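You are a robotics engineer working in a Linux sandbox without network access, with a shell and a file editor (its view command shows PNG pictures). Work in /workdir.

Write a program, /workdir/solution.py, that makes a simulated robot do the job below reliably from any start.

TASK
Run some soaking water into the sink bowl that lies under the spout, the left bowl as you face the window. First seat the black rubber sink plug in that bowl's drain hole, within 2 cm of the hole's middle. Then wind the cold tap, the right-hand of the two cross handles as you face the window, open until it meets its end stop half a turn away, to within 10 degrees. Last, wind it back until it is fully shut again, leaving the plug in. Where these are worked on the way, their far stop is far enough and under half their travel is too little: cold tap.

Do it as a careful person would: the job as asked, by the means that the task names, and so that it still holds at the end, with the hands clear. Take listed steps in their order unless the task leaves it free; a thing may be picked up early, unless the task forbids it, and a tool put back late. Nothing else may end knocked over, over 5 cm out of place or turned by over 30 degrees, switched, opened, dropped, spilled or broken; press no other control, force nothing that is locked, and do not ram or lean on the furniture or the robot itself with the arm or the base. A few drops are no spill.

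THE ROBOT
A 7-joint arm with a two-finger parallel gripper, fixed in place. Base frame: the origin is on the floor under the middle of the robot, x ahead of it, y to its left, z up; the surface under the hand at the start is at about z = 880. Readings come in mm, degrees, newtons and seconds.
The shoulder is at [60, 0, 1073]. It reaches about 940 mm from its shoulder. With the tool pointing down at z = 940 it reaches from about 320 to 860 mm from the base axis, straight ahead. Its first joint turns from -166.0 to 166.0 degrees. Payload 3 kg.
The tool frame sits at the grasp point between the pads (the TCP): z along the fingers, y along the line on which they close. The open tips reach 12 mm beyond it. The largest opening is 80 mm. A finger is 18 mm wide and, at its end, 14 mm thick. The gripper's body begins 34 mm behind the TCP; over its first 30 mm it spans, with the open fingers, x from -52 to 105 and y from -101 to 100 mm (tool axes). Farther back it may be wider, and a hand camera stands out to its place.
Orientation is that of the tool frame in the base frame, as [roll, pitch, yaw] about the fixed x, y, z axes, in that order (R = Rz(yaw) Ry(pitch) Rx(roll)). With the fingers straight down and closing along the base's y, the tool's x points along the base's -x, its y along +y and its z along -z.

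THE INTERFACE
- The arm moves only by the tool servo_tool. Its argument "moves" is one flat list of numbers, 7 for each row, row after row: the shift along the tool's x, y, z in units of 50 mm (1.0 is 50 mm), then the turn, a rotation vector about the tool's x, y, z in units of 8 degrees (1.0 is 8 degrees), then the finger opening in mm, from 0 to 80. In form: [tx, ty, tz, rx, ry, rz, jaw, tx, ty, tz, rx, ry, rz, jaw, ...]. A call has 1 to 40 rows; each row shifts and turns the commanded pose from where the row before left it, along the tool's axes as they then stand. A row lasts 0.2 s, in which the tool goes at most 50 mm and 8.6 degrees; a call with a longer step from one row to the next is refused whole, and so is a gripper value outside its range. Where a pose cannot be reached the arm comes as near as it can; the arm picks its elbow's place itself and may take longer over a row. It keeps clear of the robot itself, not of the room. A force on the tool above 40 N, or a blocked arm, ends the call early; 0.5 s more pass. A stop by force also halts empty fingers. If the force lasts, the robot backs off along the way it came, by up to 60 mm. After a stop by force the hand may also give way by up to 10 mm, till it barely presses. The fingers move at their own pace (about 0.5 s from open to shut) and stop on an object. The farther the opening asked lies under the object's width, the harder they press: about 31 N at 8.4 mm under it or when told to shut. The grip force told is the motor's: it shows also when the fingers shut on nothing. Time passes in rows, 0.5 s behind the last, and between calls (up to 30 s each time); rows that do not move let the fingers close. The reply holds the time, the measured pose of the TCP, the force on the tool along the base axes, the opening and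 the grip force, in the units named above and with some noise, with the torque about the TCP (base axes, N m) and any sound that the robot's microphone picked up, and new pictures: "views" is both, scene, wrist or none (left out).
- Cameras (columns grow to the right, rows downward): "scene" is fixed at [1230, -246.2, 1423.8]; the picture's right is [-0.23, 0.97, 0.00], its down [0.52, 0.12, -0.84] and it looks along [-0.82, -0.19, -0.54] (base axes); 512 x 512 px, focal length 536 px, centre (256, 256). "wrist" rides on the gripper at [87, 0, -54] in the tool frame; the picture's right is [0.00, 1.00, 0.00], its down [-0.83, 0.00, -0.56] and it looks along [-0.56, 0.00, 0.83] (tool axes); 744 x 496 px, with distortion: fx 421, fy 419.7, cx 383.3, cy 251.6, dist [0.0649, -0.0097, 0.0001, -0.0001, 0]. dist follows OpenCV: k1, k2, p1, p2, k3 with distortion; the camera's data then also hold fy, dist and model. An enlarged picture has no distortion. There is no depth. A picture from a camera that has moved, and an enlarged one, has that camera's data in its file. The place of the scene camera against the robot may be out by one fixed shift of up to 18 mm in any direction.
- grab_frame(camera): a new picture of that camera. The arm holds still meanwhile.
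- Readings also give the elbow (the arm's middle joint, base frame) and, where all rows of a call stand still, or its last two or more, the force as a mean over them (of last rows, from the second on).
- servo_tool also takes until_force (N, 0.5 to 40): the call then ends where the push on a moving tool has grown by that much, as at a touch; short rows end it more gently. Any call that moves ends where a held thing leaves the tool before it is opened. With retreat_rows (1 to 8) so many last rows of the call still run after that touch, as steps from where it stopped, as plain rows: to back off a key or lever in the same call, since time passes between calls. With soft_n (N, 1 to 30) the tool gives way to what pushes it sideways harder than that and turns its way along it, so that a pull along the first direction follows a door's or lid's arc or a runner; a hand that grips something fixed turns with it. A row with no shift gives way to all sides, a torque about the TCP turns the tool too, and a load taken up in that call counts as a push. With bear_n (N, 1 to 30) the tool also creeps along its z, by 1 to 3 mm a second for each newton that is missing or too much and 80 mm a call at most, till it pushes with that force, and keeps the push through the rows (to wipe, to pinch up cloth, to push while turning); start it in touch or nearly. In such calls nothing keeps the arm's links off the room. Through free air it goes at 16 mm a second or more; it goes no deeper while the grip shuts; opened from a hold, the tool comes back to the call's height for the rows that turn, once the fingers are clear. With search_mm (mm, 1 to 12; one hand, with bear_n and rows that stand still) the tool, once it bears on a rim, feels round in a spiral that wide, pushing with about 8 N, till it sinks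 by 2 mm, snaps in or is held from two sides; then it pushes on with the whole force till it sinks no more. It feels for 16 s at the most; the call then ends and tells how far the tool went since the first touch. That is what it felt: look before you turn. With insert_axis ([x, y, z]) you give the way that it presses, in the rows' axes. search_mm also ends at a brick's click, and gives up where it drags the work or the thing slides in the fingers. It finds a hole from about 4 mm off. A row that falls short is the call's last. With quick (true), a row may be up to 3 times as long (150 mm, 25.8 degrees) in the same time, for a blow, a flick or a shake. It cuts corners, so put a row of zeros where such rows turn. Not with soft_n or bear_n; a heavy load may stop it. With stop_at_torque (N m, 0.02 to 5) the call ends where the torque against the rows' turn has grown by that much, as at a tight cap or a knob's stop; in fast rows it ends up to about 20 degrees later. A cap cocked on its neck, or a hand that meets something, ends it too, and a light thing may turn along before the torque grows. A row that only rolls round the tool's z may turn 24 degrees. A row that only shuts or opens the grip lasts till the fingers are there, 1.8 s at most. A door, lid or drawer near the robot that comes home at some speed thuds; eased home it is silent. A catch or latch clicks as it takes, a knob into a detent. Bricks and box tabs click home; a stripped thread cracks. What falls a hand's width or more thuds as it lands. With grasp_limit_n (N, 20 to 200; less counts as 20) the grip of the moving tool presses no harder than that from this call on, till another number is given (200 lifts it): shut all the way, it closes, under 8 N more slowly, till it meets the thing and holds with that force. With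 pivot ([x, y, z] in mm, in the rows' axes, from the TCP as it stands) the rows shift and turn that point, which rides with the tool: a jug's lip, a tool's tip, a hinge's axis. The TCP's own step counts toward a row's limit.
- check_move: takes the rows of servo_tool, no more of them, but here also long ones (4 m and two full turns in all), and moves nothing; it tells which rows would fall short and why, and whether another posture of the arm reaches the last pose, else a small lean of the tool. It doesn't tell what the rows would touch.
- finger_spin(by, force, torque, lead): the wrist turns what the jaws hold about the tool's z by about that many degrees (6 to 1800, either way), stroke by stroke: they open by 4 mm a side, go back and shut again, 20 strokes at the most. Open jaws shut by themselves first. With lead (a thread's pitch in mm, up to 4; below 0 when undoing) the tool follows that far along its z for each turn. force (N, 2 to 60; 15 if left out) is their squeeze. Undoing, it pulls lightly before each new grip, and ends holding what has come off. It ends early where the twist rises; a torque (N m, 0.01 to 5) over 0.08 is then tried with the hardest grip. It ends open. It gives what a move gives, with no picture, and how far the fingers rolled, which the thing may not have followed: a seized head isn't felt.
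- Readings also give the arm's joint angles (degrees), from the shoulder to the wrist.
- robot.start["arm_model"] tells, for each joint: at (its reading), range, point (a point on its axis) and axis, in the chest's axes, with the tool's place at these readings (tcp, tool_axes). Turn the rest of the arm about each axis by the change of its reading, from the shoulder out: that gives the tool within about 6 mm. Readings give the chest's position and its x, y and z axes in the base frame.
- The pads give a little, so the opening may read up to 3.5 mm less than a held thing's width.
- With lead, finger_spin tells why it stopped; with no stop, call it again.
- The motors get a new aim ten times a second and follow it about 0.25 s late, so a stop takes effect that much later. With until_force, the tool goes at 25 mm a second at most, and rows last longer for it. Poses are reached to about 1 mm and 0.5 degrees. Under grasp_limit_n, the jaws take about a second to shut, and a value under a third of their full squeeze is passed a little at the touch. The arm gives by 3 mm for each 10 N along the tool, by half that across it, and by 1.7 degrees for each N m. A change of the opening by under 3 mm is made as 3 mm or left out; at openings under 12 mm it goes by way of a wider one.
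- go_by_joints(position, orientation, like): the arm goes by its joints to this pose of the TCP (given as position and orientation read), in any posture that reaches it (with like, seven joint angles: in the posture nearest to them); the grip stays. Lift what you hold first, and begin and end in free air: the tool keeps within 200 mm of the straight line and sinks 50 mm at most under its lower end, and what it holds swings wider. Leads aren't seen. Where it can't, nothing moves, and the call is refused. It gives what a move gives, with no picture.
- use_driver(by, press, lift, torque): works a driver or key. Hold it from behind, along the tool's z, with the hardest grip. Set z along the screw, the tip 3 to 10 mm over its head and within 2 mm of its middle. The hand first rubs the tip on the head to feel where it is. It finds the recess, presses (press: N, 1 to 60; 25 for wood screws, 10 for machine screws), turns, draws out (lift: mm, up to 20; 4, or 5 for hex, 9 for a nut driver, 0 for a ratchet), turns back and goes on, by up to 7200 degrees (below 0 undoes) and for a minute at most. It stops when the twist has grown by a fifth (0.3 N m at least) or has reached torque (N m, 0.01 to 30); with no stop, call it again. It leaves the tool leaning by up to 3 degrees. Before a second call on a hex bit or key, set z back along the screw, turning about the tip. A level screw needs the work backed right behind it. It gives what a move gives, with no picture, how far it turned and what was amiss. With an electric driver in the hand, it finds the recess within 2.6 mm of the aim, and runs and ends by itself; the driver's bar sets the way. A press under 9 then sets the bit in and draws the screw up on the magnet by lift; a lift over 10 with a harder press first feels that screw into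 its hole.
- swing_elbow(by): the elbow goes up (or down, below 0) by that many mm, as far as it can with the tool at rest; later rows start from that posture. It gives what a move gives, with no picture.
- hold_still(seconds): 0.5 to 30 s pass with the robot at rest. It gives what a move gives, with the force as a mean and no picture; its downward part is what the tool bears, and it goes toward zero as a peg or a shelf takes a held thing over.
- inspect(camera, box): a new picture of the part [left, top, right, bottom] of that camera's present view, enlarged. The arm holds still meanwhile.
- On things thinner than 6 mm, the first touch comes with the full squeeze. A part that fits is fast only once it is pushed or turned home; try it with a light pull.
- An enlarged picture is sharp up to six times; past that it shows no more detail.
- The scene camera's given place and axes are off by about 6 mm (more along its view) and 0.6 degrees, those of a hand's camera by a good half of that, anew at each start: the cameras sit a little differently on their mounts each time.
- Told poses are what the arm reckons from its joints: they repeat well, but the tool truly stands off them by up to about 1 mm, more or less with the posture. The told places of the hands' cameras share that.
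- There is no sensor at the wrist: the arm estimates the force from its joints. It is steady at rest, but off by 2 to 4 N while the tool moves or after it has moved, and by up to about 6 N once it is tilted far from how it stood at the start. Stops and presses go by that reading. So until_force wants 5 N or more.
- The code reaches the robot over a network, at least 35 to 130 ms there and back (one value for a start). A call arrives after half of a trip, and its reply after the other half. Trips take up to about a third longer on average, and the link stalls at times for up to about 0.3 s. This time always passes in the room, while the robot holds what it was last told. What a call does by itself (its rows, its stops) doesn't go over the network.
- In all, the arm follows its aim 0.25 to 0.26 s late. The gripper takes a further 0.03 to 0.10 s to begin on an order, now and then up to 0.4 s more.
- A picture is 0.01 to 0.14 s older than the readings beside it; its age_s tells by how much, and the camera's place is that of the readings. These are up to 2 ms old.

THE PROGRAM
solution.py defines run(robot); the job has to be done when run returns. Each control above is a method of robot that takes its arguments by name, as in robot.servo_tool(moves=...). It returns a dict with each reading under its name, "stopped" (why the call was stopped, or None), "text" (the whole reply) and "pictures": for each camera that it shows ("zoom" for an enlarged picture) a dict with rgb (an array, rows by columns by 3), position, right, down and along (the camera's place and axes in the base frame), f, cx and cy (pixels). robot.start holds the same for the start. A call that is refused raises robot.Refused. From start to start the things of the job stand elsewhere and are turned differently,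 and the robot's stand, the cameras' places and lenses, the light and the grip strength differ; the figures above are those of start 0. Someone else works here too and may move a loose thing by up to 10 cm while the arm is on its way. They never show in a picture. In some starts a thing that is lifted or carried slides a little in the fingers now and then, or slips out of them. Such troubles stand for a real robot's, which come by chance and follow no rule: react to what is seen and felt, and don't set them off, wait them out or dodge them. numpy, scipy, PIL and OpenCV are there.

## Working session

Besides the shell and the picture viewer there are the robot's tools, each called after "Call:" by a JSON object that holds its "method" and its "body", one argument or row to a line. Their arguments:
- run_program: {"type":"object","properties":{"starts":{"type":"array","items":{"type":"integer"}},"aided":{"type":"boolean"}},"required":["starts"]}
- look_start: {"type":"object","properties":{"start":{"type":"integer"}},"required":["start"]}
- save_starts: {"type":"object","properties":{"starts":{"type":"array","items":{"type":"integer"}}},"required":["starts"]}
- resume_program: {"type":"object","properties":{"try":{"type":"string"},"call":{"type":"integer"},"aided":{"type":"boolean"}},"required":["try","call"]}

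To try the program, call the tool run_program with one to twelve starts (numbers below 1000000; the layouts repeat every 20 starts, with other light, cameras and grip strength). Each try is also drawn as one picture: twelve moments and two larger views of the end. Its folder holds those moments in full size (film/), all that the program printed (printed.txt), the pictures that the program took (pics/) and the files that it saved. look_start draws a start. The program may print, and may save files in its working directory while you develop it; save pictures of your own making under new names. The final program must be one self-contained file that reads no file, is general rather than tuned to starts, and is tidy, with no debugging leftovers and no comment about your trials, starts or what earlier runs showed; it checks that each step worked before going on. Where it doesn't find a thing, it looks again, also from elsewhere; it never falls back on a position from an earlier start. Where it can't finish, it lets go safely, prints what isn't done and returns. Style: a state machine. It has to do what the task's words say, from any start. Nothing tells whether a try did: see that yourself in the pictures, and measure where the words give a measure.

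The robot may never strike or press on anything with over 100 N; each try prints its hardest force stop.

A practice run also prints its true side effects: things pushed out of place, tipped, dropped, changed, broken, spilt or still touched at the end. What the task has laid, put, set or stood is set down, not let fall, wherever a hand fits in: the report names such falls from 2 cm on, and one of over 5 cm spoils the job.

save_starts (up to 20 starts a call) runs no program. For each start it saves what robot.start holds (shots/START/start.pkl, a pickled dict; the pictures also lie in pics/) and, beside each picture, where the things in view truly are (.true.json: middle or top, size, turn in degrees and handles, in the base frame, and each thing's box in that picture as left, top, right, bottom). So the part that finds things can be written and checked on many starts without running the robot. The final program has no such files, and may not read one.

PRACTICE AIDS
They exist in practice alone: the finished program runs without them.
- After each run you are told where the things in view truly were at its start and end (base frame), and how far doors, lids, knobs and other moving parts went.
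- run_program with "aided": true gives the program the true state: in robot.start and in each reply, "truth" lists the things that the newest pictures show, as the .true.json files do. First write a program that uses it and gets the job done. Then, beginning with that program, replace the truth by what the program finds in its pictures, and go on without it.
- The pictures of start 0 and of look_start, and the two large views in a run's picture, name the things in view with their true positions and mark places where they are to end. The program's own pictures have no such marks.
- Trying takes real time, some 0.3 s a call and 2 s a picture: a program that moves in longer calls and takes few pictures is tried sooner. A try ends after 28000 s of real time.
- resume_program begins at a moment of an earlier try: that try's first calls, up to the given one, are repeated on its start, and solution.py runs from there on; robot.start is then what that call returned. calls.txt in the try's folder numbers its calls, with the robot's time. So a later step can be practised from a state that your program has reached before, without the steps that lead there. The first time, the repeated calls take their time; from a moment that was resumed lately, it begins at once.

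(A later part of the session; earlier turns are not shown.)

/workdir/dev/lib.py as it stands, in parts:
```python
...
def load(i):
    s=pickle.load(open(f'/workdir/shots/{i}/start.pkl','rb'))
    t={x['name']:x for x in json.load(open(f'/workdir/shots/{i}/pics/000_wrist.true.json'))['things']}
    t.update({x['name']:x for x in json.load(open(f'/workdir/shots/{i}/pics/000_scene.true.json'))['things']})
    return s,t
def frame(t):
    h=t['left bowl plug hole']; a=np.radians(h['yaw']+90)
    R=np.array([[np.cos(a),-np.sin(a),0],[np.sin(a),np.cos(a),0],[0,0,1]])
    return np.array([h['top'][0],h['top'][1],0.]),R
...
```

View /workdir/dev/m.png

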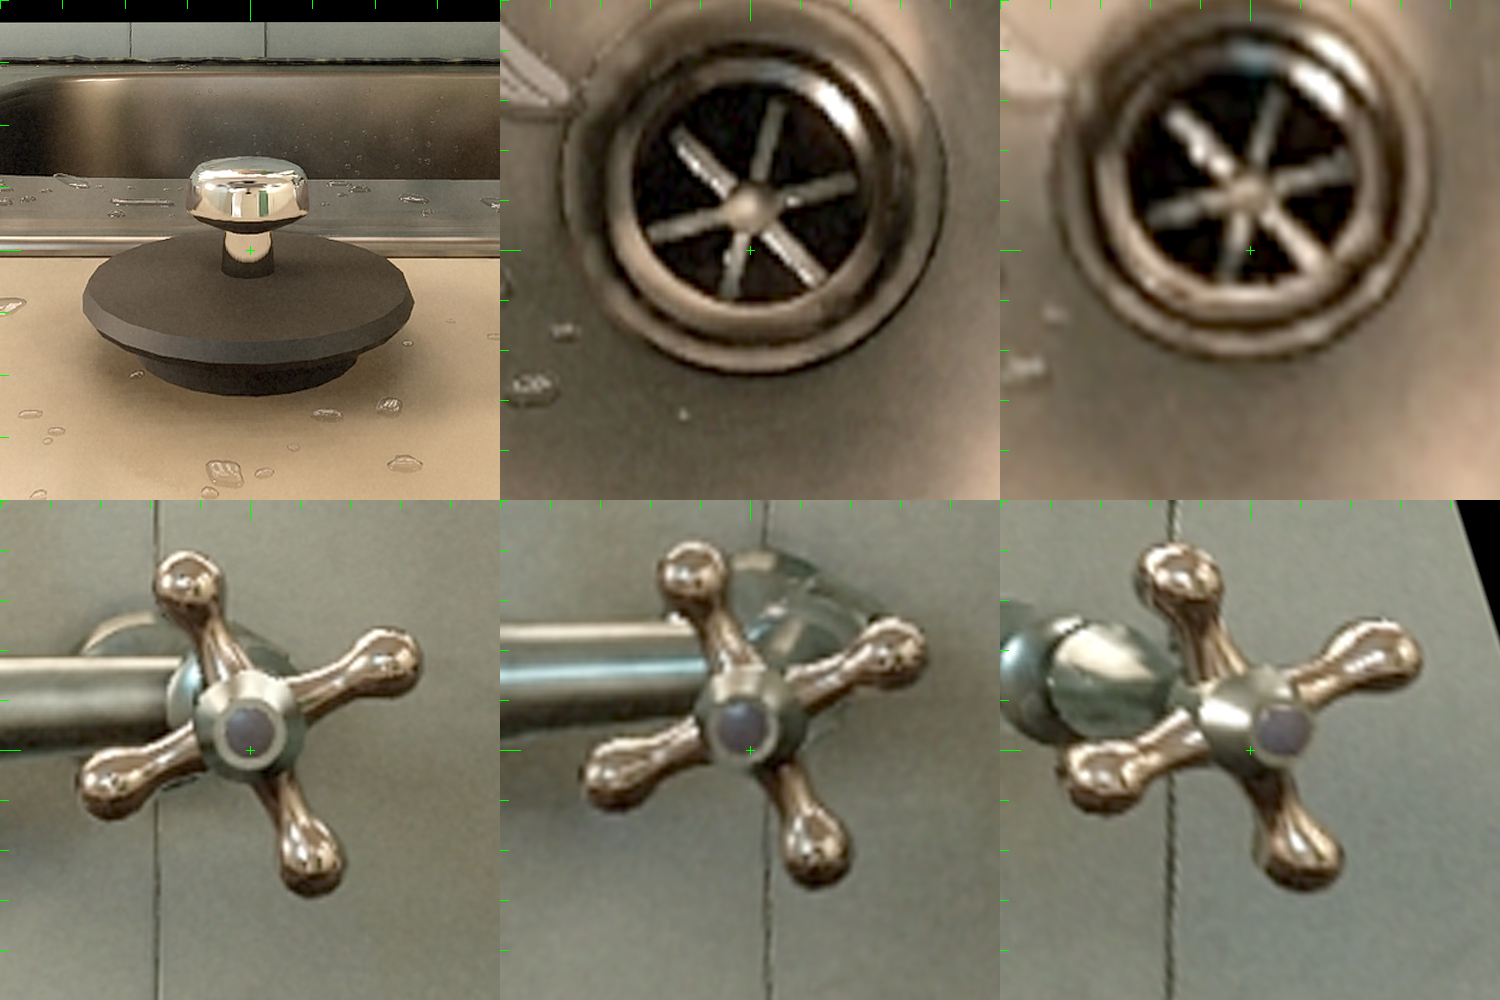

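View /workdir/dev/m2.png

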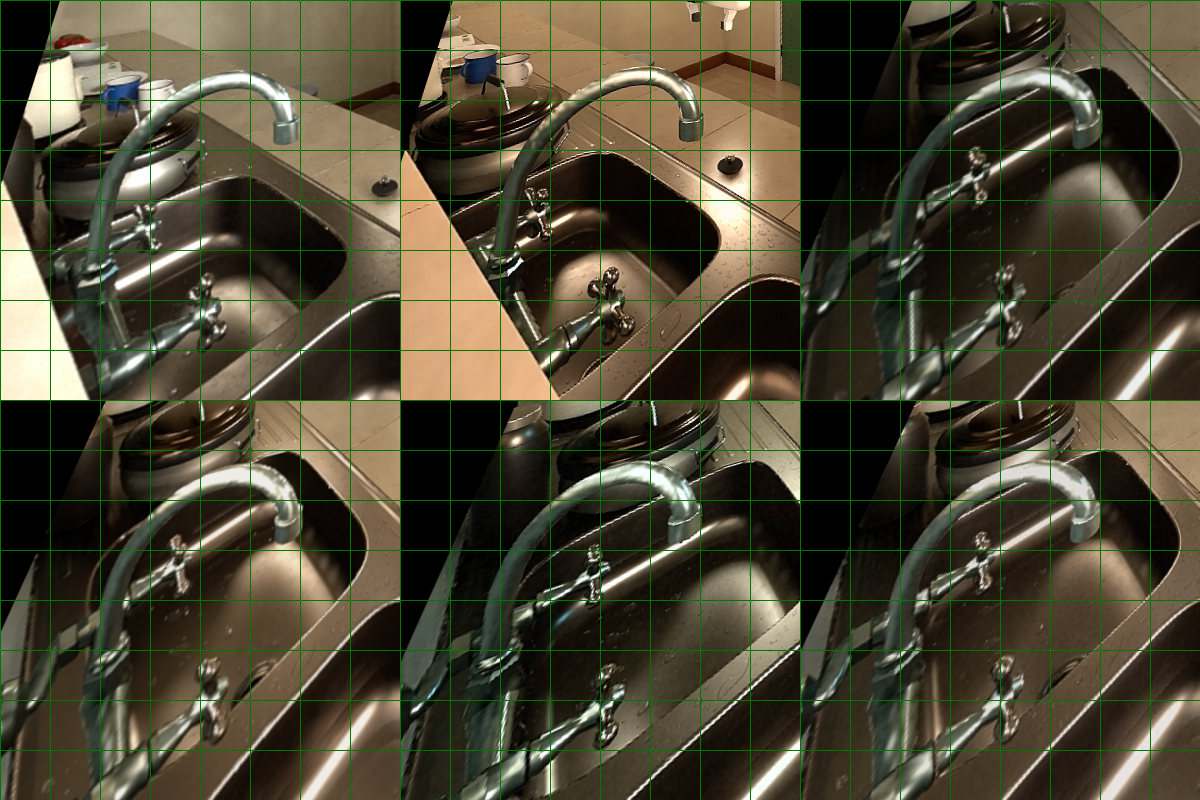

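```bash
cd /workdir/dev; cat > kin.py <<'E'
import numpy as np
from scipy.spatial.transform import Rotation as Rot
Z=np.array([0,0,1.])
def unit(v): return np.asarray(v,float)/np.linalg.norm(v)
def axes(z,x):
    z=unit(z); x=unit(np.asarray(x,float)-z*(z@np.asarray(x,float))); return np.column_stack([x,np.cross(z,x),z])
def turn(axis,deg):
    x,y,z=axis; K=np.array([[0,-z,y],[z,0,-x],[-y,x,0]]); a=np.radians(deg)
    return np.eye(3)+np.sin(a)*K+(1-np.cos(a))*K@K
class Chain:
    def __init__(s,start):
        m=start['arm_model']; C=np.array(start['chest axes']).T; c=np.array(start['chest position'])
        s.at=np.array(m['at']); s.lo,s.hi=np.array(m['range']).T
        s.point=np.array(m['point'])@C.T+c; s.axis=np.array([unit(C@a) for a in m['axis']])
        s.tcp=C@m['tcp']+c; s.tool=Rot.from_matrix(C@np.array(m['tool_axes']).T).as_matrix()
    def fk(s,q):
        R,t=np.eye(3),np.zeros(3); P=[];A=[]
        for p,a,d in zip(s.point,s.axis,q-s.at):
            P.append(R@p+t); A.append(R@a); R=R@turn(a,d); t=P[-1]-R@p
        return R@s.tcp+t,R@s.tool,np.array(P),np.array(A)
    def ik(s,pos,ori,q,it=60,margin=3):
        q=np.array(q,float)
        for _ in range(it):
            p,R,P,A=s.fk(q)
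            e=np.r_[(pos-p)/300,Rot.from_matrix(ori@R.T).as_rotvec()]
            if np.linalg.norm(e)<1e-3: return q
            J=np.vstack([np.cross(A,p-P).T/300,A.T])
            free=np.ones(7)
            for _ in range(2):
                Jf=J*free
                d=np.degrees(Jf.T@np.linalg.solve(Jf@Jf.T+1e-3*np.eye(6),e))
                free=free*~(((q>=s.hi-margin)&(d>0))|((q<=s.lo+margin)&(d<0)))
            q=np.clip(q+d*min(1,20/np.abs(d).max()),s.lo+margin,s.hi-margin)
        return None
E
cat > k1.py <<'E'
from lib import *; from kin import *
np.set_printoptions(precision=0,suppress=True,linewidth=200)
s,t=load(18); c=Chain(s)
for q,pp in (([-10.2,-37.1,10.2,118.8,6.2,97.8,-1.2],[396.2,36.1,1300]),([-84.6,-44,70.3,135.6,75,45.5,-57.1],[605,-68.8,1099])):
    print(c.fk(np.array(q))[0]-pp)
rng=np.random.default_rng(0)
def sols(c,pos,ori,n=40):
    out=[]
    for k in range(n):
        q=c.ik(pos,ori,c.lo+(c.hi-c.lo)*rng.uniform(.15,.85,7))
        if q is not None: out.append(q)
    return out
for i in range(20):
    s,t=load(i); c=Chain(s); o,S=frame(t); U,V=S[:,0],S[:,1]
    sh=c.point[0]; d=o-sh; d[2]=0; rad=unit(d)
    res=None
    for lean in range(0,12):
        ori=turn(np.cross(rad,Z),lean)@axes(-Z,V)
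        q=c.ik(o+[0,0,755],ori,[np.degrees(np.arctan2(d[1],d[0])),70,0,50,0,50,np.degrees(np.arctan2(d[1],d[0]))-np.degrees(np.arctan2(U[1],U[0]))+90],200)
        if q is not None: res=(lean,q); break
    print(i,'shoulder',(sh-o)@S,'dist',round(np.linalg.norm(d)),res,'plugdist',round(np.linalg.norm((np.array(t['sink plug']['centre'])-sh)[:2])))
    L=sols(c,np.array(t['cold tap']['handles'][0]),axes(U,Z))
    L.sort(key=lambda q:-min(np.min((q-c.lo)[:6]),np.min((c.hi-q)[:6])))
    for q in L[:3]:
        P=c.fk(q)[2]; print('     ',q,'elbow',(P[3]-o)@S,'wrist',(P[4]-o)@S)
E
python3 k1.py
```

```text
[ 0. -0.  0.]
[-0.  0. -0.]
0 shoulder [-733. -220. 1073.] dist 765 (0, array([-28.,  66.,  -0.,  62.,   0.,  53., 107.])) plugdist 417
1 shoulder [-726. -152. 1073.] dist 742 (0, array([-78.,  60.,   0.,  73.,  -0.,  48., 102.])) plugdist 378
2 shoulder [-726. -202. 1073.] dist 753 (0, array([-74.,  63.,   0.,  68.,  -0.,  50., 106.])) plugdist 431
3 shoulder [-684. -220. 1073.] dist 718 (0, array([-27.,  55.,   0.,  81.,   0.,  43., 108.])) plugdist 425
4 shoulder [-726. -152. 1073.] dist 742 (0, array([-78.,  60.,  -0.,  73.,  -0.,  48., 102.])) plugdist 384
5 shoulder [-666. -312. 1073.] dist 735 (0, array([ 25.,  59.,   0.,  75.,  -0.,  46., 115.])) plugdist 273
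6 shoulder [-666. -112. 1073.] dist 675 (0, array([ 10.,  49.,  -0.,  95.,   0.,  37., 100.])) plugdist 284
7 shoulder [-733. -120. 1073.] dist 743 (0, array([-36.,  60.,  -0.,  72.,   0.,  48.,  99.])) plugdist 493
8 shoulder [-716.  -62. 1073.] dist 719 (0, array([ 5., 55.,  0., 81.,  0., 43., 95.])) plugdist 250
      [-50.  48.  47.  85. 154.  26. -10.] elbow [-494. -229. 1245.] wrist [-117. -246. 1136.]
      [-53.  51.  53.  84. 154.  25. -15.] elbow [-497. -243. 1233.] wrist [-117. -253. 1134.]
      [-44.  44.  39.  86. 154.  29.  -4.] elbow [-490. -208. 1258.] wrist [-117. -236. 1137.]
9 shoulder [-666. -162. 1073.] dist 685 (0, array([ 14.,  50.,   0.,  92.,  -0.,  38., 104.])) plugdist 346
10 shoulder [-734. -170. 1073.] dist 753 (0, array([-32.,  62.,  -0.,  68.,   0.,  50., 103.])) plugdist 520
11 shoulder [-666. -112. 1073.] dist 675 (0, array([ 10.,  49.,  -0.,  95.,   0.,  37., 100.])) plugdist 274
12 shoulder [-784.  -55. 1073.] dist 786 (0, array([49., 72., -0., 49.,  0., 59., 94.])) plugdist 305
      [  4.  67.  57.  54. 143.  11. -15.] elbow [-506. -207. 1154.] wrist [-116. -253. 1134.]
      [ 14.  56.  32.  59. 146.  19.   5.] elbow [-502. -172. 1190.] wrist [-116. -223. 1137.]
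      [ 16.  55.  28.  60. 147.  20.   8.] elbow [-501. -165. 1195.] wrist [-117. -218. 1136.]
13 shoulder [-776. -202. 1073.] dist 802 (1, array([-75.,  82.,  -0.,  31.,  -0.,  66., 105.])) plugdist 457
14 shoulder [-684. -220. 1073.] dist 718 (0, array([-27.,  55.,   0.,  81.,   0.,  43., 108.])) plugdist 247
15 shoulder [-666. -112. 1073.] dist 675 (0, array([ 10.,  49.,  -0.,  95.,   0.,  37., 100.])) plugdist 470
16 shoulder [-666. -112. 1073.] dist 675 (0, array([ 10.,  49.,   0.,  95.,  -0.,  37., 100.])) plugdist 378
17 shoulder [-684. -220. 1073.] dist 718 (0, array([-27.,  55.,   0.,  81.,  -0.,  43., 108.])) plugdist 384
18 shoulder [-666. -162. 1073.] dist 685 (0, array([ 14.,  50.,  -0.,  92.,  -0.,  38., 104.])) plugdist 388
19 shoulder [-666.  -12. 1073.] dist 666 (0, array([ 1., 47.,  0., 97.,  0., 35., 91.])) plugdist 410
      [ 119.  -43. -129.   95.  147.   30.   -4.] elbow [-485. -201. 1269.] wrist [-117. -236. 1137.]
      [-55.  39.  43.  96. 148.  32.   2.] elbow [-479. -179. 1282.] wrist [-117. -227. 1137.]
      [ 108.  -62. -109.   91.  150.   19.  -29.] elbow [-503. -266. 1199.] wrist [-117. -273. 1126.]
```

```bash
cd /workdir/dev; cat >> kin.py <<'E'

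def cross(a,b): return np.array([a[1]*b[2]-a[2]*b[1],a[2]*b[0]-a[0]*b[2],a[0]*b[1]-a[1]*b[0]])
def angle_about(axis,a,b):
    return np.degrees(np.arctan2(axis@cross(a,b),a@b-(a@axis)*(b@axis)))
def two_turns(a1,a2,p,q):
    "angles with turn(a1) turn(a2) p = q"
    c=a1@a2; n=cross(a1,a2)
    al=(a1@q-c*(a2@p))/(1-c*c); be=(a2@p-c*(a1@q))/(1-c*c)
    g=(p@p-al*al-be*be-2*al*be*c)/(n@n)
    if g<0: return []
    out=[]
    for sg in (1,-1):
        m=al*a1+be*a2+sg*np.sqrt(g)*n
        out.append((angle_about(a1,m,q),angle_about(a2,p,m)))
    return out
def postures(s,pos,ori,step=5,limits=True):
    P,A=s.point,s.axis; S,W=P[1],P[4]; out=[]
    Rg=ori@s.tool.T; tg=pos-Rg@s.tcp
    a,b=W-P[3],S-P[3]; h=(a-b)@A[3]; a=a-A[3]*(a@A[3]); b=b-A[3]*(b@A[3]); t0=angle_about(A[3],a,b)
    for q7 in np.arange(s.lo[6],s.hi[6] if limits else s.lo[6]+360,step):
        R7=turn(A[6],s.at[6]-q7); R=Rg@R7; t=Rg@(P[6]-R7@P[6])+tg
        d=R@W+t-S; cs=(a@a+b@b+h*h-d@d)/(2*np.sqrt((a@a)*(b@b)))
        if abs(cs)>1: continue
        for sg in (1,-1):
            d4=t0+sg*np.degrees(np.arccos(cs)); R4=turn(A[3],d4)
            if not s.lo[3]<(s.at[3]+d4)%360<s.hi[3]: continue
            for d5,d6 in two_turns(A[4],A[5],R.T@(S-t)-W,R4.T@(S-P[3])+P[3]-W):
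                R3=R@turn(A[5],-d6)@turn(A[4],-d5)@R4.T
                for d1,d2 in two_turns(A[0],A[1],A[2],R3@A[2]):
                    d3=angle_about(A[2],A[1],turn(A[1],-d2)@turn(A[0],-d1)@R3@A[1])
                    q=s.at+[d1,d2,d3,d4,d5,d6,q7-s.at[6]]; mid=(s.lo+s.hi)/2
                    q=(q-mid+180)%360-180+mid
                    n=7 if limits else 6
                    if np.all((q>s.lo)[:n]&(q<s.hi)[:n]): out.append(q)
    return out
E
cat > k2.py <<'E'
from lib import *; from kin import *
np.set_printoptions(precision=0,suppress=True,linewidth=200)
for i in (6,19,5,12,3,1,13):
    s,t=load(i); c=Chain(s); o,S=frame(t); U,V=S[:,0],S[:,1]
    pos=np.array(t['cold tap']['handles'][0]); ori=axes(U,Z)
    L=postures(c,pos,ori,15,False)
    print(i,(c.point[0]-o)@S,max(np.linalg.norm(c.fk(q)[0]-pos) for q in L))
    for q in L:
        if q[1]<0: continue
        P=c.fk(q)[2]; print('     ',q,'m',round(min(np.min((q-c.lo)[:6]),np.min((c.hi-q)[:6]))),'elbow',(P[3]-o)@S,'wrist',(P[4]-o)@S)
E
python3 k2.py
```

```text
6 [-666. -112. 1073.] 0.13070501665638537
      [-64.  49.  64. 101. 164.  31. -29.] m 0 elbow [-486. -317. 1253.] wrist [-117. -273. 1126.]
      [-54.  38.  50. 102. 163.  35. -14.] m 1 elbow [-477. -265. 1291.] wrist [-117. -251. 1134.]
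      [-34.  29.  26. 104. 163.  39.   1.] m 1 elbow [-466. -202. 1315.] wrist [-117. -228. 1137.]
19 [-666.  -12. 1073.] 0.05729363022492081
      [-76.  80.  83.  87. 160.  12. -59.] m 4 elbow [-509. -294. 1120.] wrist [-117. -305. 1094.]
      [-75.  71.  78.  89. 154.  15. -44.] m 10 elbow [-507. -285. 1158.] wrist [-117. -291. 1112.]
      [-72.  62.  71.  91. 150.  19. -29.] m 14 elbow [-503. -265. 1199.] wrist [-117. -273. 1126.]
      [-67.  51.  61.  93. 147.  25. -14.] m 17 elbow [-494. -232. 1242.] wrist [-117. -251. 1134.]
      [-55.  39.  44.  96. 148.  32.   1.] m 16 elbow [-479. -182. 1281.] wrist [-117. -229. 1137.]
      [-31.  31.  15.  98. 150.  40.  16.] m 14 elbow [-459. -114. 1304.] wrist [-117. -206. 1134.]
      [  2.  32. -24. 100. 155.  47.  31.] m 9 elbow [-434.  -37. 1302.] wrist [-117. -185. 1124.]
      [ 26.  43. -53. 102. 161.  53.  46.] m 3 elbow [-411.   39. 1271.] wrist [-117. -167. 1110.]Traceback (most recent call last):
  File "/workdir/dev/k2.py", line 7, in <module>
    print(i,(c.point[0]-o)@S,max(np.linalg.norm(c.fk(q)[0]-pos) for q in L))
                             ~~~^^^^^^^^^^^^^^^^^^^^^^^^^^^^^^^^^^^^^^^^^^^
ValueError: max() iterable argument is empty
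```

```bash
cd /workdir/dev; cat > k3.py <<'E'
from lib import *; from kin import *
np.set_printoptions(precision=0,suppress=True,linewidth=200)
seen=set()
for i in range(20):
    s,t=load(i); c=Chain(s); o,S=frame(t); U,V=S[:,0],S[:,1]
    key=tuple(np.round((c.point[0]-o)@S/3))
    if key in seen: continue
    seen.add(key)
    pos=np.array(t['cold tap']['handles'][0])
    print(i,(c.point[0]-o)@S)
    for tilt in (0,3,6,9,12):
        best=(-1,)
        for az in (range(0,360,45) if tilt else [0]):
            z=U*np.cos(np.radians(tilt))+np.sin(np.radians(tilt))*(np.cos(np.radians(az))*V+np.sin(np.radians(az))*Z)
            for q in postures(c,pos,axes(z,Z),10,False):
                m=min(np.min((q-c.lo)[:6]),np.min((c.hi-q)[:6])); P=c.fk(q)[2]
                if m>best[0] and q[1]>0 and P[3][2]>1020: best=(round(m),az,q,(P[3]-o)@S,(P[4]-o)@S)
        print('    ',tilt,*best)
        if best[0]>8: break
E
python3 k3.py
```

```text
0 [-733. -220. 1073.]
     0 -1
     3 -1
     6 0 90 [-102.   94.   90.   87.  164.   31.  -79.] [-491. -438. 1052.] [-117. -317. 1044.]
     9 7 45 [-99.  75.  76.  85. 157.  28. -49.] [-487. -425. 1138.] [-113. -320. 1083.]
     12 14 45 [-100.   80.   81.   84.  150.   25.  -49.] [-487. -431. 1114.] [-110. -328. 1076.]
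1 [-726. -152. 1073.]
     0 -1
     3 2 0 [-127.   42.   38.   87.  162.   30.   -9.] [-487. -268. 1263.] [-116. -255. 1136.]
     6 9 0 [-132.   46.   45.   86.  155.   28.   -9.] [-489. -288. 1252.] [-114. -265. 1136.]
2 [-726. -202. 1073.]
     0 -1
     3 -1
     6 2 45 [-146.   70.   74.   88.  162.   29.  -49.] [-489. -411. 1158.] [-115. -312. 1091.]
     9 9 45 [-147.   75.   78.   87.  155.   27.  -49.] [-490. -419. 1136.] [-113. -320. 1083.]
3 [-684. -220. 1073.]
     0 -1
     3 -1
     6 -1
     9 5 45 [-108.   70.   77.  100.  159.   34.  -49.] [-474. -454. 1162.] [-114. -319. 1083.]
     12 11 45 [-109.   75.   80.   99.  153.   31.  -49.] [-475. -462. 1139.] [-111. -327. 1076.]
5 [-666. -312. 1073.]
     0 -1
     3 2 180 [  50.   35.  -47.  104. -162.   36.   11.] [-472. -177. 1298.] [-116. -202. 1135.]
     6 7 180 [  54.   39.  -53.  103. -157.   33.   11.] [-475. -157. 1287.] [-114. -192. 1135.]
     9 13 180 [  58.   43.  -58.  102. -151.   31.   11.] [-477. -138. 1274.] [-112. -181. 1135.]
6 [-666. -112. 1073.]
     0 1 0 [-49.  34.  43. 103. 163.  36.  -9.] [-474. -245. 1301.] [-117. -244. 1136.]
     3 7 0 [-62.  45.  60. 101. 157.  31. -19.] [-483. -301. 1266.] [-115. -269. 1132.]
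     6 13 0 [-59.  42.  55. 101. 151.  31.  -9.] [-480. -286. 1278.] [-114. -265. 1136.]
7 [-733. -120. 1073.]
     0 1 0 [-90.  49.  47.  83. 163.  27. -19.] [-495. -270. 1238.] [-117. -259. 1132.]
     3 8 0 [-87.  47.  43.  83. 156.  27.  -9.] [-493. -258. 1246.] [-116. -254. 1136.]
     6 15 0 [-97.  58.  60.  80. 149.  20. -19.] [-498. -302. 1207.] [-113. -280. 1132.]
8 [-716.  -62. 1073.]
     0 10 0 [-49.  47.  46.  85. 154.  27.  -9.] [-493. -225. 1247.] [-117. -244. 1136.]
9 [-666. -162. 1073.]
     0 -1
     3 -1
     6 5 45 [-64.  52.  66. 104. 159.  36. -29.] [-479. -369. 1243.] [-118. -288. 1111.]
     9 11 0 [-55.  40.  54. 103. 153.  33.  -9.] [-473. -318. 1285.] [-112. -276. 1136.]
10 [-734. -170. 1073.]
     0 -1
     3 -1
     6 6 45 [-96.  58.  61.  85. 158.  30. -29.] [-495. -349. 1205.] [-118. -288. 1110.]
     9 13 45 [-101.   71.   74.   83.  151.   25.  -39.] [-498. -381. 1152.] [-116. -309. 1094.]
12 [-784.  -55. 1073.]
     0 21 0 [  3.  70.  62.  53. 143.   9. -19.] [-506. -211. 1145.] [-116. -259. 1132.]
13 [-776. -202. 1073.]
     0 -1
     3 -1
     6 5 45 [-136.   76.   74.   70.  159.   21.  -49.] [-502. -371. 1128.] [-115. -312. 1091.]
     9 14 45 [-137.   82.   80.   68.  150.   18.  -49.] [-502. -376. 1105.] [-113. -320. 1083.]
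19 [-666.  -12. 1073.]
     0 17 0 [-64.  47.  56.  94. 147.  27.  -9.] [-490. -217. 1256.] [-117. -244. 1136.]
```

```bash
cd /workdir/dev; cat > core.py <<'E'
import numpy as np
import cv2
from scipy.optimize import least_squares
from scipy.spatial.transform import Rotation as Rot

UP = np.array([0.0, 0.0, 1.0])
TOP_Z = 880.0
DRAIN_Z = 738.0
WALL_U = 222.0
COUNTER_U = -535.0
COLD_TAP = np.array([90.0, -230.0, 1049.0])
HOT_TAP = np.array([90.0, -54.0, 1036.0])
SPOUT = np.array([[156, -135, 1050], [152, -130, 1170], [120, -88, 1248], [72, -26, 1272], [42, 13, 1245], [42, 13, 1215]], float)


class Trouble(Exception):
    """A step did not work."""


def unit(v):
    return np.asarray(v, float) / np.linalg.norm(v)


def cross(a, b):
    return np.array([a[1] * b[2] - a[2] * b[1], a[2] * b[0] - a[0] * b[2], a[0] * b[1] - a[1] * b[0]])


def turn(axis, degrees):
    x, y, z = axis
    k = np.array([[0, -z, y], [z, 0, -x], [-y, x, 0]])
    a = np.radians(degrees)
    return np.eye(3) + np.sin(a) * k + (1 - np.cos(a)) * k @ k


def tool_axes(z, x):
    z = unit(z)
    x = unit(x - z * (z @ x))
    return np.column_stack([x, cross(z, x), z])


def angle_about(axis, a, b):
    return np.degrees(np.arctan2(axis @ cross(a, b), a @ b - (a @ axis) * (b @ axis)))


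def two_turns(a1, a2, p, q):
    c, n = a1 @ a2, cross(a1, a2)
    k1, k2 = (a1 @ q - c * (a2 @ p)) / (1 - c * c), (a2 @ p - c * (a1 @ q)) / (1 - c * c)
    rest = (p @ p - k1 * k1 - k2 * k2 - 2 * k1 * k2 * c) / (n @ n)
    if rest < 0:
        return []
    between = [k1 * a1 + k2 * a2 + sign * np.sqrt(rest) * n for sign in (1, -1)]
    return [(angle_about(a1, m, q), angle_about(a2, p, m)) for m in between]


class Chain:
    def __init__(self, start):
        model, chest, origin = start["arm_model"], np.array(start["chest axes"]).T, np.array(start["chest position"])
        self.at = np.array(model["at"])
        self.low, self.high = np.array(model["range"]).T
        self.point = np.array(model["point"]) @ chest.T + origin
        self.axis = np.array([unit(chest @ a) for a in model["axis"]])
        self.tcp = chest @ model["tcp"] + origin
        self.tool = Rot.from_matrix(chest @ np.array(model["tool_axes"]).T).as_matrix()

    def forward(self, q):
        rot, shift, points, axes = np.eye(3), np.zeros(3), [], []
        for point, axis, angle in zip(self.point, self.axis, q - self.at):
            points.append(rot @ point + shift)
            axes.append(rot @ axis)
            rot = rot @ turn(axis, angle)
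            shift = points[-1] - rot @ point
        return rot @ self.tcp + shift, rot @ self.tool, points, axes

    def margin(self, q):
        return np.minimum(q - self.low, self.high - q).min()

    def postures(self, position, rotation, step=8.0):
        p, a = self.point, self.axis
        shoulder, wrist, middle = p[1], p[4], (self.low + self.high) / 2
        whole = rotation @ self.tool.T
        fore, upper = wrist - p[3], shoulder - p[3]
        straight = angle_about(a[3], fore, upper)
        found = []
        for q7 in np.arange(self.low[6] + step / 2, self.high[6], step):
            back = turn(a[6], self.at[6] - q7)
            rot = whole @ back
            shift = whole @ (p[6] - back @ p[6] - self.tcp) + position
            span = rot @ wrist + shift - shoulder
            cosine = (fore @ fore + upper @ upper - span @ span) / (2 * np.linalg.norm(fore) * np.linalg.norm(upper))
            if abs(cosine) > 1:
                continue
            d4 = straight - np.degrees(np.arccos(cosine))
            r4 = turn(a[3], d4)
            for d5, d6 in two_turns(a[4], a[5], rot.T @ (shoulder - shift) - wrist, r4.T @ upper - fore):
                r3 = rot @ turn(a[5], -d6) @ turn(a[4], -d5) @ r4.T
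                for d1, d2 in two_turns(a[0], a[1], a[2], r3 @ a[2]):
                    d3 = angle_about(a[2], a[1], turn(a[1], -d2) @ turn(a[0], -d1) @ r3 @ a[1])
                    q = (self.at + [d1, d2, d3, d4, d5, d6, q7 - self.at[6]] - middle + 180) % 360 - 180 + middle
                    if self.margin(q) > 0:
                        found.append(q)
        return found

    def balls(self, q):
        tcp, rot, p, a = self.forward(q)
        arm = [(*(p[1] + (p[2] - p[1]) * k), 65) for k in (0.4, 0.75)]
        arm += [(*(p[3] + a[3] * k), 62) for k in (-55, 55)]
        arm += [(*(p[4] - a[4] * k), 62) for k in (300, 220)]
        arm += [(*(p[4] - a[4] * k + a[5] * 72), 55) for k in (150, 75, 0)]
        arm += [(*p[4], 55)]
        hand = np.column_stack([HAND[:, :3] @ rot.T + tcp, HAND[:, 3]])
        return np.vstack([arm, hand])


HAND = np.array([[0, 0, -235, 52], [0, 0, -180, 52], [0, 0, -125, 58], [0, -72, -66, 35], [0, -30, -66, 35], [0, 30, -66, 35],
                 [0, 72, -66, 35], [-25, 0, -66, 30], [50, 0, -80, 28], [88, 0, -62, 30], [0, 44, -10, 16], [0, -44, -10, 16]], float)


def segment_distance(points, a, b):
    k = np.clip((points - a) @ (b - a) / ((b - a) @ (b - a)), 0, 1)
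    return np.linalg.norm(points - a - k[:, None] * (b - a), axis=1)


def box_distance(points, low, high):
    out = np.maximum(np.asarray(low) - points, points - np.asarray(high))
    return np.linalg.norm(np.maximum(out, 0), axis=1) + np.minimum(out.max(axis=1), 0)


class Sink:
    def __init__(self, x, y, yaw):
        self.origin = np.array([x, y, 0.0])
        self.yaw = yaw
        self.axes = turn(UP, yaw)
        self.u, self.v = self.axes[:, 0], self.axes[:, 1]

    def to_base(self, points):
        return np.asarray(points, float) @ self.axes.T + self.origin

    def from_base(self, points):
        return (np.asarray(points, float) - self.origin) @ self.axes

    def clearance(self, balls):
        p, far = self.from_base(balls[:, :3]), 5000
        gaps = [WALL_U - p[:, 0],
                box_distance(p, [COUNTER_U, -far, 0], [far, far, TOP_Z + 30]),
                box_distance(p, [-190, -far, 0], [far, -610, 1150]),
                box_distance(p, [-230, 480, 0], [far, far, 1150])]
        gaps += [segment_distance(p, tap + [15, 0, 0], tap + [130, 0, 0]) - 40 for tap in (COLD_TAP, HOT_TAP)]
        gaps += [segment_distance(p, a, b) - 18 for a, b in zip(SPOUT, SPOUT[1:])]
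        return (np.min(gaps, axis=0) - balls[:, 3]).min()
E
cat > k4.py <<'E'
from lib import *; from core import *
import time
np.set_printoptions(precision=0,suppress=True,linewidth=200)
s,t=load(18); c=Chain(s)
t0=time.time()
L=c.postures(np.array(s['position']),c.tool); print(len(L),time.time()-t0, max(np.linalg.norm(c.forward(q)[0]-s['position']) for q in L))
def selfgap(q):
    b=c.balls(q); h=b[10:]; 
    g=segment_distance(h[:,:3],np.array([60,0,740.]),np.array([60,0,1073.]))-h[:,3]-85
    g2=segment_distance(h[:,:3],c.point[1],c.forward(q)[2][2])-h[:,3]-65
    return min(g.min(),g2.min())
for r in (150,175,200,225,250,275,300,330):
    for yaw in (0,45,90,135,180,225,270,315):
        ori=turn(UP,yaw)@tool_axes(-UP,np.array([-1.,0,0]))
        L=c.postures(np.array([60+r,0,908.]),ori)
        L=[q for q in L if c.balls(q)[:10,2].min()>1000]
        if L:
            q=max(L,key=lambda q:min(c.margin(q),selfgap(q)/2)); print(r,yaw,q,round(c.margin(q)),round(selfgap(q)))
E
python3 k4.py
```

```text
30 0.012551546096801758 0.11793931072115069
175 0 [ -38.  -20.   30.  166. -162.  -33. -205.] 0 -28
175 90 [ -36.  -19.   28.  165. -164.  -33.   67.] 0 -17
175 225 [ 37. -19. -29. 165. 163. -33. -21.] 0 14
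200 0 [  44.  -16.  -37.  161.  163.  -33. -157.] 0 -3
200 90 [ -44.  -16.   37.  161. -163.  -33.   67.] 0 8
200 135 [ 43. -15. -36. 161. 164. -33.  67.] 0 38
200 225 [ 45. -16. -38. 161. 162. -33. -21.] 0 38
200 315 [ -43.  -15.   36.  161. -163.  -33. -157.] 0 36
275 0 [ 61. -90. -79. 170. -80.  92.  51.] 4 72
275 45 [-57. -75.  75. 171.  73.  78. -93.] 3 107
275 90 [ -61.  -90.   80.  170.   80.   92. -141.] 4 83
275 135 [ 59. -84. -78. 171. -77.  86. -85.] 3 110
275 180 [  56.  -72.  -74.  171.  -71.   74. -133.] 3 132
275 225 [-52. -63.  70. 172.  66.  66.  91.] 2 110
275 270 [-56. -72.  74. 171.  71.  74.  43.] 3 83
275 315 [-59. -84.  78. 171.  77.  86.  -5.] 3 107
300 0 [ 65. -83. -79. 166. -78.  85.  51.] 8 97
300 45 [-61. -69.  76. 167.  72.  73. -93.] 7 131
300 90 [ -65.  -83.   79.  166.   78.   85. -141.] 8 108
300 135 [ 64. -77. -78. 166. -76.  80. -85.] 8 134
300 180 [  60.  -66.  -75.  167.  -70.   70. -133.] 7 157
300 225 [-66. -89.  80. 166.  81.  91.  83.] 8 134
300 270 [-60. -66.  75. 167.  70.  70.  43.] 7 108
300 315 [-64. -77.  78. 166.  76.  80.  -5.] 8 131
330 0 [ 70. -78. -80. 161. -77.  81.  51.] 13 127
330 45 [-67. -65.  78. 162.  71.  70. -93.] 12 160
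330 90 [ -70.  -78.   80.  161.   77.   81. -141.] 13 138
330 135 [ 69. -73. -80. 161. -75.  77. -85.] 13 164
330 180 [  66.  -61.  -77.  162.  -69.   67. -133.] 12 187
330 225 [-71. -84.  81. 161.  80.  87.  83.] 13 164
330 270 [-66. -61.  77. 162.  69.  67.  43.] 12 138
330 315 [-69. -73.  80. 161.  75.  77.  -5.] 13 160
```

```bash
cd /workdir/dev; cat > k5.py <<'E'
from lib import *; from core import *
np.set_printoptions(precision=0,suppress=True,linewidth=200)
s,t=load(18); c=Chain(s)
def selfgap(q):
    b=c.balls(q); h=b[10:]; 
    g=segment_distance(h[:,:3],np.array([60,0,740.]),np.array([60,0,1073.]))-h[:,3]-85
    g2=segment_distance(h[:,:3],c.point[1],c.forward(q)[2][2])-h[:,3]-65
    return min(g.min(),g2.min())
for r in (165,185,205,225,247,275,300,330):
    for lean in (0,5,10,15,20,25,30,35):
        ori=turn(np.array([0,1.,0]),lean)@tool_axes(-UP,np.array([1.,0,0]))
        ori2=ori@turn(UP,180)
        for o in (ori,ori2):
          L=c.postures(np.array([60+r,0,908.]),o,4)
          if L:
            q=max(L,key=lambda q:min(c.margin(q),selfgap(q)/2)); q0=min(L,key=lambda q:abs(q[4]))
            print(r,lean,o[:,0].round(1),q,round(c.margin(q)),round(selfgap(q)),round(c.balls(q)[:10,2].min()),'|',q0,round(c.margin(q0)))
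        if L and c.margin(q)>8: break
E
python3 k5.py
```

```text
165 0 [1. 0. 0.] [ -33.  -21.   25.  167. -164.  -33.  -23.] 0 22 1115 | [ 36. -21. -27. 167. 163. -33.  25.] 0
165 0 [-1. -0.  0.] [ -33.  -21.   25.  167. -164.  -33. -203.] 0 -38 1115 | [  36.  -21.  -27.  167.  163.  -33. -155.] 0
165 25 [ 1.  0. -0.] [  57.  -91.  -78.  173.  -59.  108. -127.] 1 55 1032 | [  54.  -83.  -75.  173.  -55.  101. -131.] 1
165 25 [-1. -0.  0.] [-53. -79.  73. 174.  54.  98. -47.] 0 -4 1097 | [-53. -79.  73. 174.  54.  98. -47.] 0
165 30 [ 1.  0. -0.] [  62.  -94.  -81.  169.  -57.  113. -123.] 5 61 1011 | [  43.  -50.  -55.  174.  -33.   79. -151.] 0
165 30 [-1. -0.  0.] [-57. -75.  75. 171.  50.  98. -47.] 3 5 1091 | [ 43. -50. -55. 174. -33.  79.  29.] 0
165 35 [ 1.  0. -1.] [  65.  -89.  -83.  166.  -54.  112. -123.] 8 67 1033 | [   2.  -29.   -3.  173.   -1.   71. -179.] 1
165 35 [-1. -0.  1.] [-64. -86.  82. 167.  53. 109. -55.] 7 13 1055 | [  2. -29.  -3. 173.  -1.  71.   1.] 1
185 0 [1. 0. 0.] [ -39.  -18.   31.  164. -163.  -33.  -23.] 0 42 1115 | [ 41. -18. -33. 164. 162. -33.  25.] 0
185 0 [-1. -0.  0.] [ -39.  -18.   31.  164. -163.  -33. -203.] 0 -18 1115 | [  41.  -18.  -33.  164.  162.  -33. -155.] 0
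185 20 [ 1.  0. -0.] [  58.  -93.  -78.  172.  -63.  107. -127.] 2 69 1020 | [  52.  -76.  -71.  174.  -55.   92. -135.] 0
185 20 [-1. -0.  0.] [ 58. -93. -78. 172. -63. 107.  53.] 2 8 1020 | [ 52. -76. -71. 174. -55.  92.  45.] 0
185 25 [ 1.  0. -0.] [  61.  -88.  -78.  169.  -58.  105. -127.] 5 75 1049 | [ -40.  -47.   51.  174.   33.   73. -207.] 0
185 25 [-1. -0.  0.] [-62. -92.  80. 169.  60. 109. -55.] 5 16 1023 | [-40. -47.  51. 174.  33.  73. -27.] 0
185 30 [ 1.  0. -0.] [  64.  -83.  -80.  166.  -55.  105. -127.] 8 81 1070 | [   2.  -30.   -2.  173.   -1.   67. -179.] 1
185 30 [-1. -0.  0.] [-65. -88.  81. 166.  56. 108. -55.] 8 25 1046 | [  2. -30.  -2. 173.  -1.  67.   1.] 1
205 0 [1. 0. 0.] [ -46.  -15.   39.  160. -163.  -33.  -23.] 0 62 1115 | [ -46.  -15.   39.  160. -163.  -33.  -23.] 0
205 0 [-1. -0.  0.] [ -46.  -15.   39.  160. -163.  -33. -203.] 0 2 1115 | [ -46.  -15.   39.  160. -163.  -33. -203.] 0
205 15 [ 1.  0. -0.] [  59.  -95.  -78.  172.  -67.  106. -127.] 2 83 1007 | [  52.  -76.  -71.  174.  -59.   88. -135.] 0
205 15 [-1. -0.  0.] [ 59. -95. -78. 172. -67. 106.  53.] 2 21 1007 | [ 52. -76. -71. 174. -59.  88.  45.] 0
205 20 [ 1.  0. -0.] [  62.  -89.  -78.  169.  -63.  104. -127.] 5 89 1039 | [ -39.  -47.   50.  174.   35.   68. -207.] 0
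205 20 [-1. -0.  0.] [ 62. -89. -78. 169. -63. 104.  53.] 5 28 1039 | [-39. -47.  50. 174.  35.  68. -27.] 0
205 25 [ 1.  0. -0.] [  65.  -85.  -79.  166.  -59.  103. -127.] 8 95 1062 | [   2.  -30.   -2.  173.   -1.   62. -179.] 1
205 25 [-1. -0.  0.] [-66. -90.  80. 166.  60. 107. -55.] 8 36 1035 | [  2. -30.  -2. 173.  -1.  62.   1.] 1
225 10 [ 1.  0. -0.] [  56.  -85.  -75.  173.  -67.   94. -131.] 1 97 1068 | [  52.  -75.  -71.  174.  -62.   84. -135.] 0
225 10 [-1. -0.  0.] [-58. -91.  77. 172.  70.  99. -51.] 2 34 1030 | [ 52. -75. -71. 174. -62.  84.  45.] 0
225 15 [ 1.  0. -0.] [  62.  -91.  -78.  169.  -67.  103. -127.] 5 103 1028 | [ -38.  -45.   50.  174.   36.   63. -207.] 0
225 15 [-1. -0.  0.] [ 62. -91. -78. 169. -67. 103.  53.] 5 41 1028 | [-38. -45.  50. 174.  36.  63. -27.] 0
225 20 [ 1.  0. -0.] [  65.  -87.  -79.  166.  -63.  102. -127.] 8 109 1052 | [   2.  -30.   -2.  172.   -1.   57. -179.] 2
225 20 [-1. -0.  0.] [ 65. -87. -79. 166. -63. 102.  53.] 8 48 1053 | [  2. -30.  -2. 172.  -1.  57.   1.] 2
247 5 [ 1.  0. -0.] [  57.  -84.  -76.  172.  -72.   89. -131.] 2 113 1072 | [  53.  -72.  -71.  173.  -66.   78. -135.] 1
247 5 [-1. -0.  0.] [-59. -92.  78. 172.  75.  97. -51.] 2 50 1023 | [-51. -67.  69. 174.  63.  73. -43.] 0
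247 10 [ 1.  0. -0.] [-117.   93.  101.  168.  -72.  102. -127.] 6 119 1016 | [ -32.  -40.   42.  174.   33.   54. -203.] 0
247 10 [-1. -0.  0.] [-117.   93.  101.  168.  -72.  102.   53.] 6 56 1016 | [-32. -40.  42. 174.  33.  54. -23.] 0
247 15 [ 1.  0. -0.] [  66.  -88.  -79.  165.  -67.  100. -127.] 9 125 1044 | [   2.  -29.   -2.  172.   -1.   52. -179.] 2
247 15 [-1. -0.  0.] [ 66. -88. -79. 165. -67. 100.  53.] 9 63 1044 | [  2. -29.  -2. 172.  -1.  52.   1.] 2
275 0 [1. 0. 0.] [  58.  -79.  -77.  171.  -75.   82. -131.] 3 132 1096 | [  44.  -49.  -60.  173.  -56.   53. -143.] 1
275 0 [-1. -0.  0.] [-61. -90.  80. 170.  80.  92. -51.] 4 72 1032 | [-42. -47.  57. 174.  53.  50. -35.] 0
275 5 [ 1.  0. -0.] [  62.  -77.  -77.  168.  -70.   84. -131.] 6 141 1101 | [ -16.  -31.   21.  174.   16.   41. -191.] 0
275 5 [-1. -0.  0.] [-64. -85.  78. 167.  74.  91. -51.] 7 78 1063 | [-16. -31.  21. 174.  16.  41. -11.] 0
275 10 [ 1.  0. -0.] [-111.   89.  100.  163.  -72.   98. -127.] 10 147 1038 | [   2.  -26.   -2.  171.   -1.   45. -179.] 3
275 10 [-1. -0.  0.] [-67. -82.  79. 164.  69.  92. -51.] 10 84 1080 | [  2. -26.  -2. 171.  -1.  45.   1.] 3
300 0 [1. 0. 0.] [  62.  -73.  -77.  167.  -74.   76. -131.] 7 157 1110 | [   1.  -26.   -2.  173.   -1.   33. -179.] 1
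300 0 [-1. -0.  0.] [-65. -83.  79. 166.  78.  85. -51.] 8 97 1075 | [  1. -26.  -2. 173.  -1.  33.   1.] 1
300 5 [ 1.  0. -0.] [  66.  -73.  -78.  163.  -70.   81. -131.] 11 166 1109 | [   2.  -24.   -2.  170.   -1.   39. -179.] 4
300 5 [-1. -0.  0.] [-68. -81.  79. 163.  73.  88. -51.] 11 103 1084 | [  2. -24.  -2. 170.  -1.  39.   1.] 4
330 0 [1. 0. 0.] [  68.  -68.  -79.  162.  -73.   73. -131.] 12 187 1115 | [   2.  -20.   -2.  168.   -1.   32. -179.] 6
330 0 [-1. -0.  0.] [-70. -78.  80. 161.  77.  81. -51.] 13 127 1100 | [  2. -20.  -2. 168.  -1.  32.   1.] 6
```

```bash
cd /workdir/dev; cat > motion.py <<'E'


class Arm:
    def __init__(self, robot):
        self.robot = robot
        self.chain = Chain(robot.start)
        self.jaw = 80.0
        self.sink = None
        self.note(robot.start)

    def note(self, reply):
        self.reply = reply
        self.position = np.array(reply["position"], float)
        self.rotation = Rot.from_euler("xyz", reply["orientation"], degrees=True).as_matrix()
        self.q = np.array(reply["joint angles"], float)
        return reply

    def rows(self, way, step, twist):
        position, rotation, rows = self.position, self.rotation, []
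        for goal, attitude in way:
            vector = Rot.from_matrix(rotation.T @ attitude).as_rotvec()
            n = int(max(1, np.ceil(np.linalg.norm(goal - position) / step), np.ceil(np.degrees(np.linalg.norm(vector)) / twist)))
            for k in range(n):
                now = rotation @ Rot.from_rotvec(vector * k / n).as_matrix()
                rows.append([*(now.T @ (goal - position) / n / 50), *(np.degrees(vector) / n / 8), self.jaw])
            position, rotation = goal, attitude
        return rows

    def servo(self, rows, **options):
        for i in range(0, len(rows), 40):
            reply = self.note(self.robot.servo_tool(moves=[float(x) for row in rows[i:i + 40] for x in row], **options))
            if reply["stopped"]:
                break
        return reply

    def glide(self, position, rotation=None, step=30.0, twist=6.0, **options):
        rotation = self.rotation if rotation is None else rotation
        return self.servo(self.rows([(position, rotation)], step, twist), **options)

    def grip(self, jaw, **options):
        self.jaw = jaw
        return self.servo([[0, 0, 0, 0, 0, 0, jaw]] * 2, **options)

    def room(self, q):
        balls = self.chain.balls(q)
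        hand, shoulder = balls[-len(HAND):], self.chain.point[1]
        column = segment_distance(hand[:, :3], shoulder - 333 * UP, shoulder) - hand[:, 3] - 85
        return min(self.sink.clearance(balls), column.min())

    def leg_room(self, a, b):
        n = int(np.abs(b - a).max() / 4) + 2
        return min(self.room(a + (b - a) * k) for k in np.linspace(0, 1, n))

    def route(self, goal):
        need = min(25.0, self.room(self.q) - 3, self.room(goal) - 3)
        if self.leg_room(self.q, goal) >= need:
            return [goal]
        rng = np.random.default_rng(0)
        for spread in np.linspace(8, 50, 600):
            via = self.q + (goal - self.q) * rng.uniform(0.15, 0.85) + rng.normal(0, spread, 7)
            via = np.clip(via, self.chain.low + 5, self.chain.high - 5)
            if self.room(via) > need and self.leg_room(self.q, via) >= need and self.leg_room(via, goal) >= need:
                return [via, goal]
        raise Trouble("no free way for the arm")

    def travel(self, goal):
        for end in self.route(goal):
            begin = self.q
            for k in np.linspace(0, 1, int(np.abs(end - begin).max() / 60) + 2)[1:]:
                q = begin + (end - begin) * k
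                position, rotation = self.chain.forward(q)[:2]
                reply = self.note(self.robot.go_by_joints(position=position.tolist(), like=q.tolist(),
                                                         orientation=Rot.from_matrix(rotation).as_euler("xyz", degrees=True).tolist()))
                print('  gbj', reply['clock'], 'dq', self.q - q, 'dp', self.position - position, reply['stopped'])
        return reply
E
cat > e2.py <<'E'

np.set_printoptions(precision=1, suppress=True, linewidth=200)
def truth(r): return {t['name']:t for t in r['truth']}
def run(robot):
    a=Arm(robot); t=truth(robot.start); h=t['left bowl plug hole']; s=a.sink=Sink(*h['top'][:2],h['yaw']+90); c=a.chain
    def say(n): 
        r=a.reply; print(n,r['clock'],'uvz',s.from_base(a.position),'q',a.q,'F',r['wrist_force'],'T',r['wrist_torque'],'w',r['width'],r['grip_force'],r['stopped'],[l for l in r['text'].split('\n') if l.split(':')[0] not in r])
    def best(poses,lift=0):
        L=[]
        for P,R,pen in poses:
            for q in c.postures(P,R):
                L.append((min(c.margin(q),12)*3+min(a.room(q),30)-0.08*np.abs(q-a.q).sum()-pen,q,R))
        return max(L,key=lambda x:x[0])
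    plug=np.array(t['sink plug']['centre']); plug[2]=908
    D=tool_axes(-UP,s.v)
    _,q,R=best([(plug+UP*70,turn(UP,y)@D,0) for y in range(0,360,30)])
    a.travel(q); say('hover'); a.grip(50,views='wrist')
    plug=np.array(truth(a.reply)['sink plug']['centre']); plug[2]=908
    a.glide(plug+UP*20,R); a.glide(plug,R,step=10,views='both'); say('down')
    a.grip(0,views='wrist'); say('grip')
    robot.inspect(camera='wrist',box=[230,280,530,496])
    a.glide(plug+UP*60,R,views='wrist'); say('lift')
    D=turn(UP,8)@D
    _,q,R=best([(s.to_base([-70,40,945]),D,0)])
    a.travel(q); say('above')
    a.glide(s.to_base([-40,20,850]),D,views='both'); say('in')
    a.glide(s.to_base([0,0,835]),D,views='wrist'); say('over')
    a.glide(s.to_base([0,0,785]),D,views='wrist'); say('near')
    a.glide(s.to_base([0,0,745]),D,step=3,until_force=8,views='both'); say('touch')
    a.servo([[0,0,0,0,0,0,0]]*10,bear_n=20,views='wrist'); say('press')
    print(truth(a.reply).get('sink plug'))
    a.grip(45); say('open')
    a.glide(s.to_base([0,0,835]),D,views='both'); say('up')
    print(truth(a.reply).get('sink plug'))
    a.glide(s.to_base([-40,20,850]),D);a.glide(s.to_base([-70,40,945]),D); a.glide(s.to_base([-170,40,1050]),D); say('out')
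    tap=s.to_base(COLD_TAP)
    L=[]
    for tilt in (0,3,6,9,12):
        for az in (range(0,360,45) if tilt else [0]):
            z=unit(s.u+np.tan(np.radians(tilt))*(np.cos(np.radians(az))*s.v+np.sin(np.radians(az))*UP))
            for k in range(4):
                R=tool_axes(z,turn(s.u,-23+45+90*k)@UP)
                for q in c.postures(tap,R,4):
                    if q[6]-200>c.low[6]+5 and q[6]+15<c.high[6] and a.room(q)>-60:
                        L.append((min(c.margin(q),7)*3-tilt-0.01*np.abs(q-a.q).sum(),q,R,tilt,az))
        if L and max(l[0] for l in L)>21-tilt-3-6: break
    _,qg,R,tilt,az=max(L,key=lambda x:x[0]); print('tap posture',qg,tilt,az,a.room(qg))
    pre=tap-R[:,2]*80
    q=min(c.postures(pre,R,2),key=lambda q:np.abs(q-qg).sum()-10*min(c.margin(q),7)); print('pre',q,c.margin(q))
    a.travel(q); say('pre'); a.grip(60,views='both')
    a.glide(tap-R[:,2]*30,R,step=15,views='wrist'); say('close')
    a.glide(tap,R,step=5,until_force=10,views='both'); say('at')
    a.grip(0,grasp_limit_n=25,views='wrist'); say('grip')
    for k in range(7):
        a.servo([[0,0,0,0,0,-5/8,0]]*6,stop_at_torque=0.8,views='wrist' if k%2 else 'none'); say('turn'); print(truth(a.reply).get('cold tap',{}).get('now'))
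        if a.reply['stopped']: break
    for k in range(7):
        a.servo([[0,0,0,0,0,5/8,0]]*6,stop_at_torque=0.8,views='wrist' if k%2 else 'none'); say('back'); print(truth(a.reply).get('cold tap',{}).get('now'))
        if a.reply['stopped']: break
    a.grip(60,views='wrist'); say('open')
    a.glide(a.position-a.rotation[:,2]*80,views='both'); say('away')
E
cat core.py motion.py e2.py > ../solution.py
```

```text
(no output)
```

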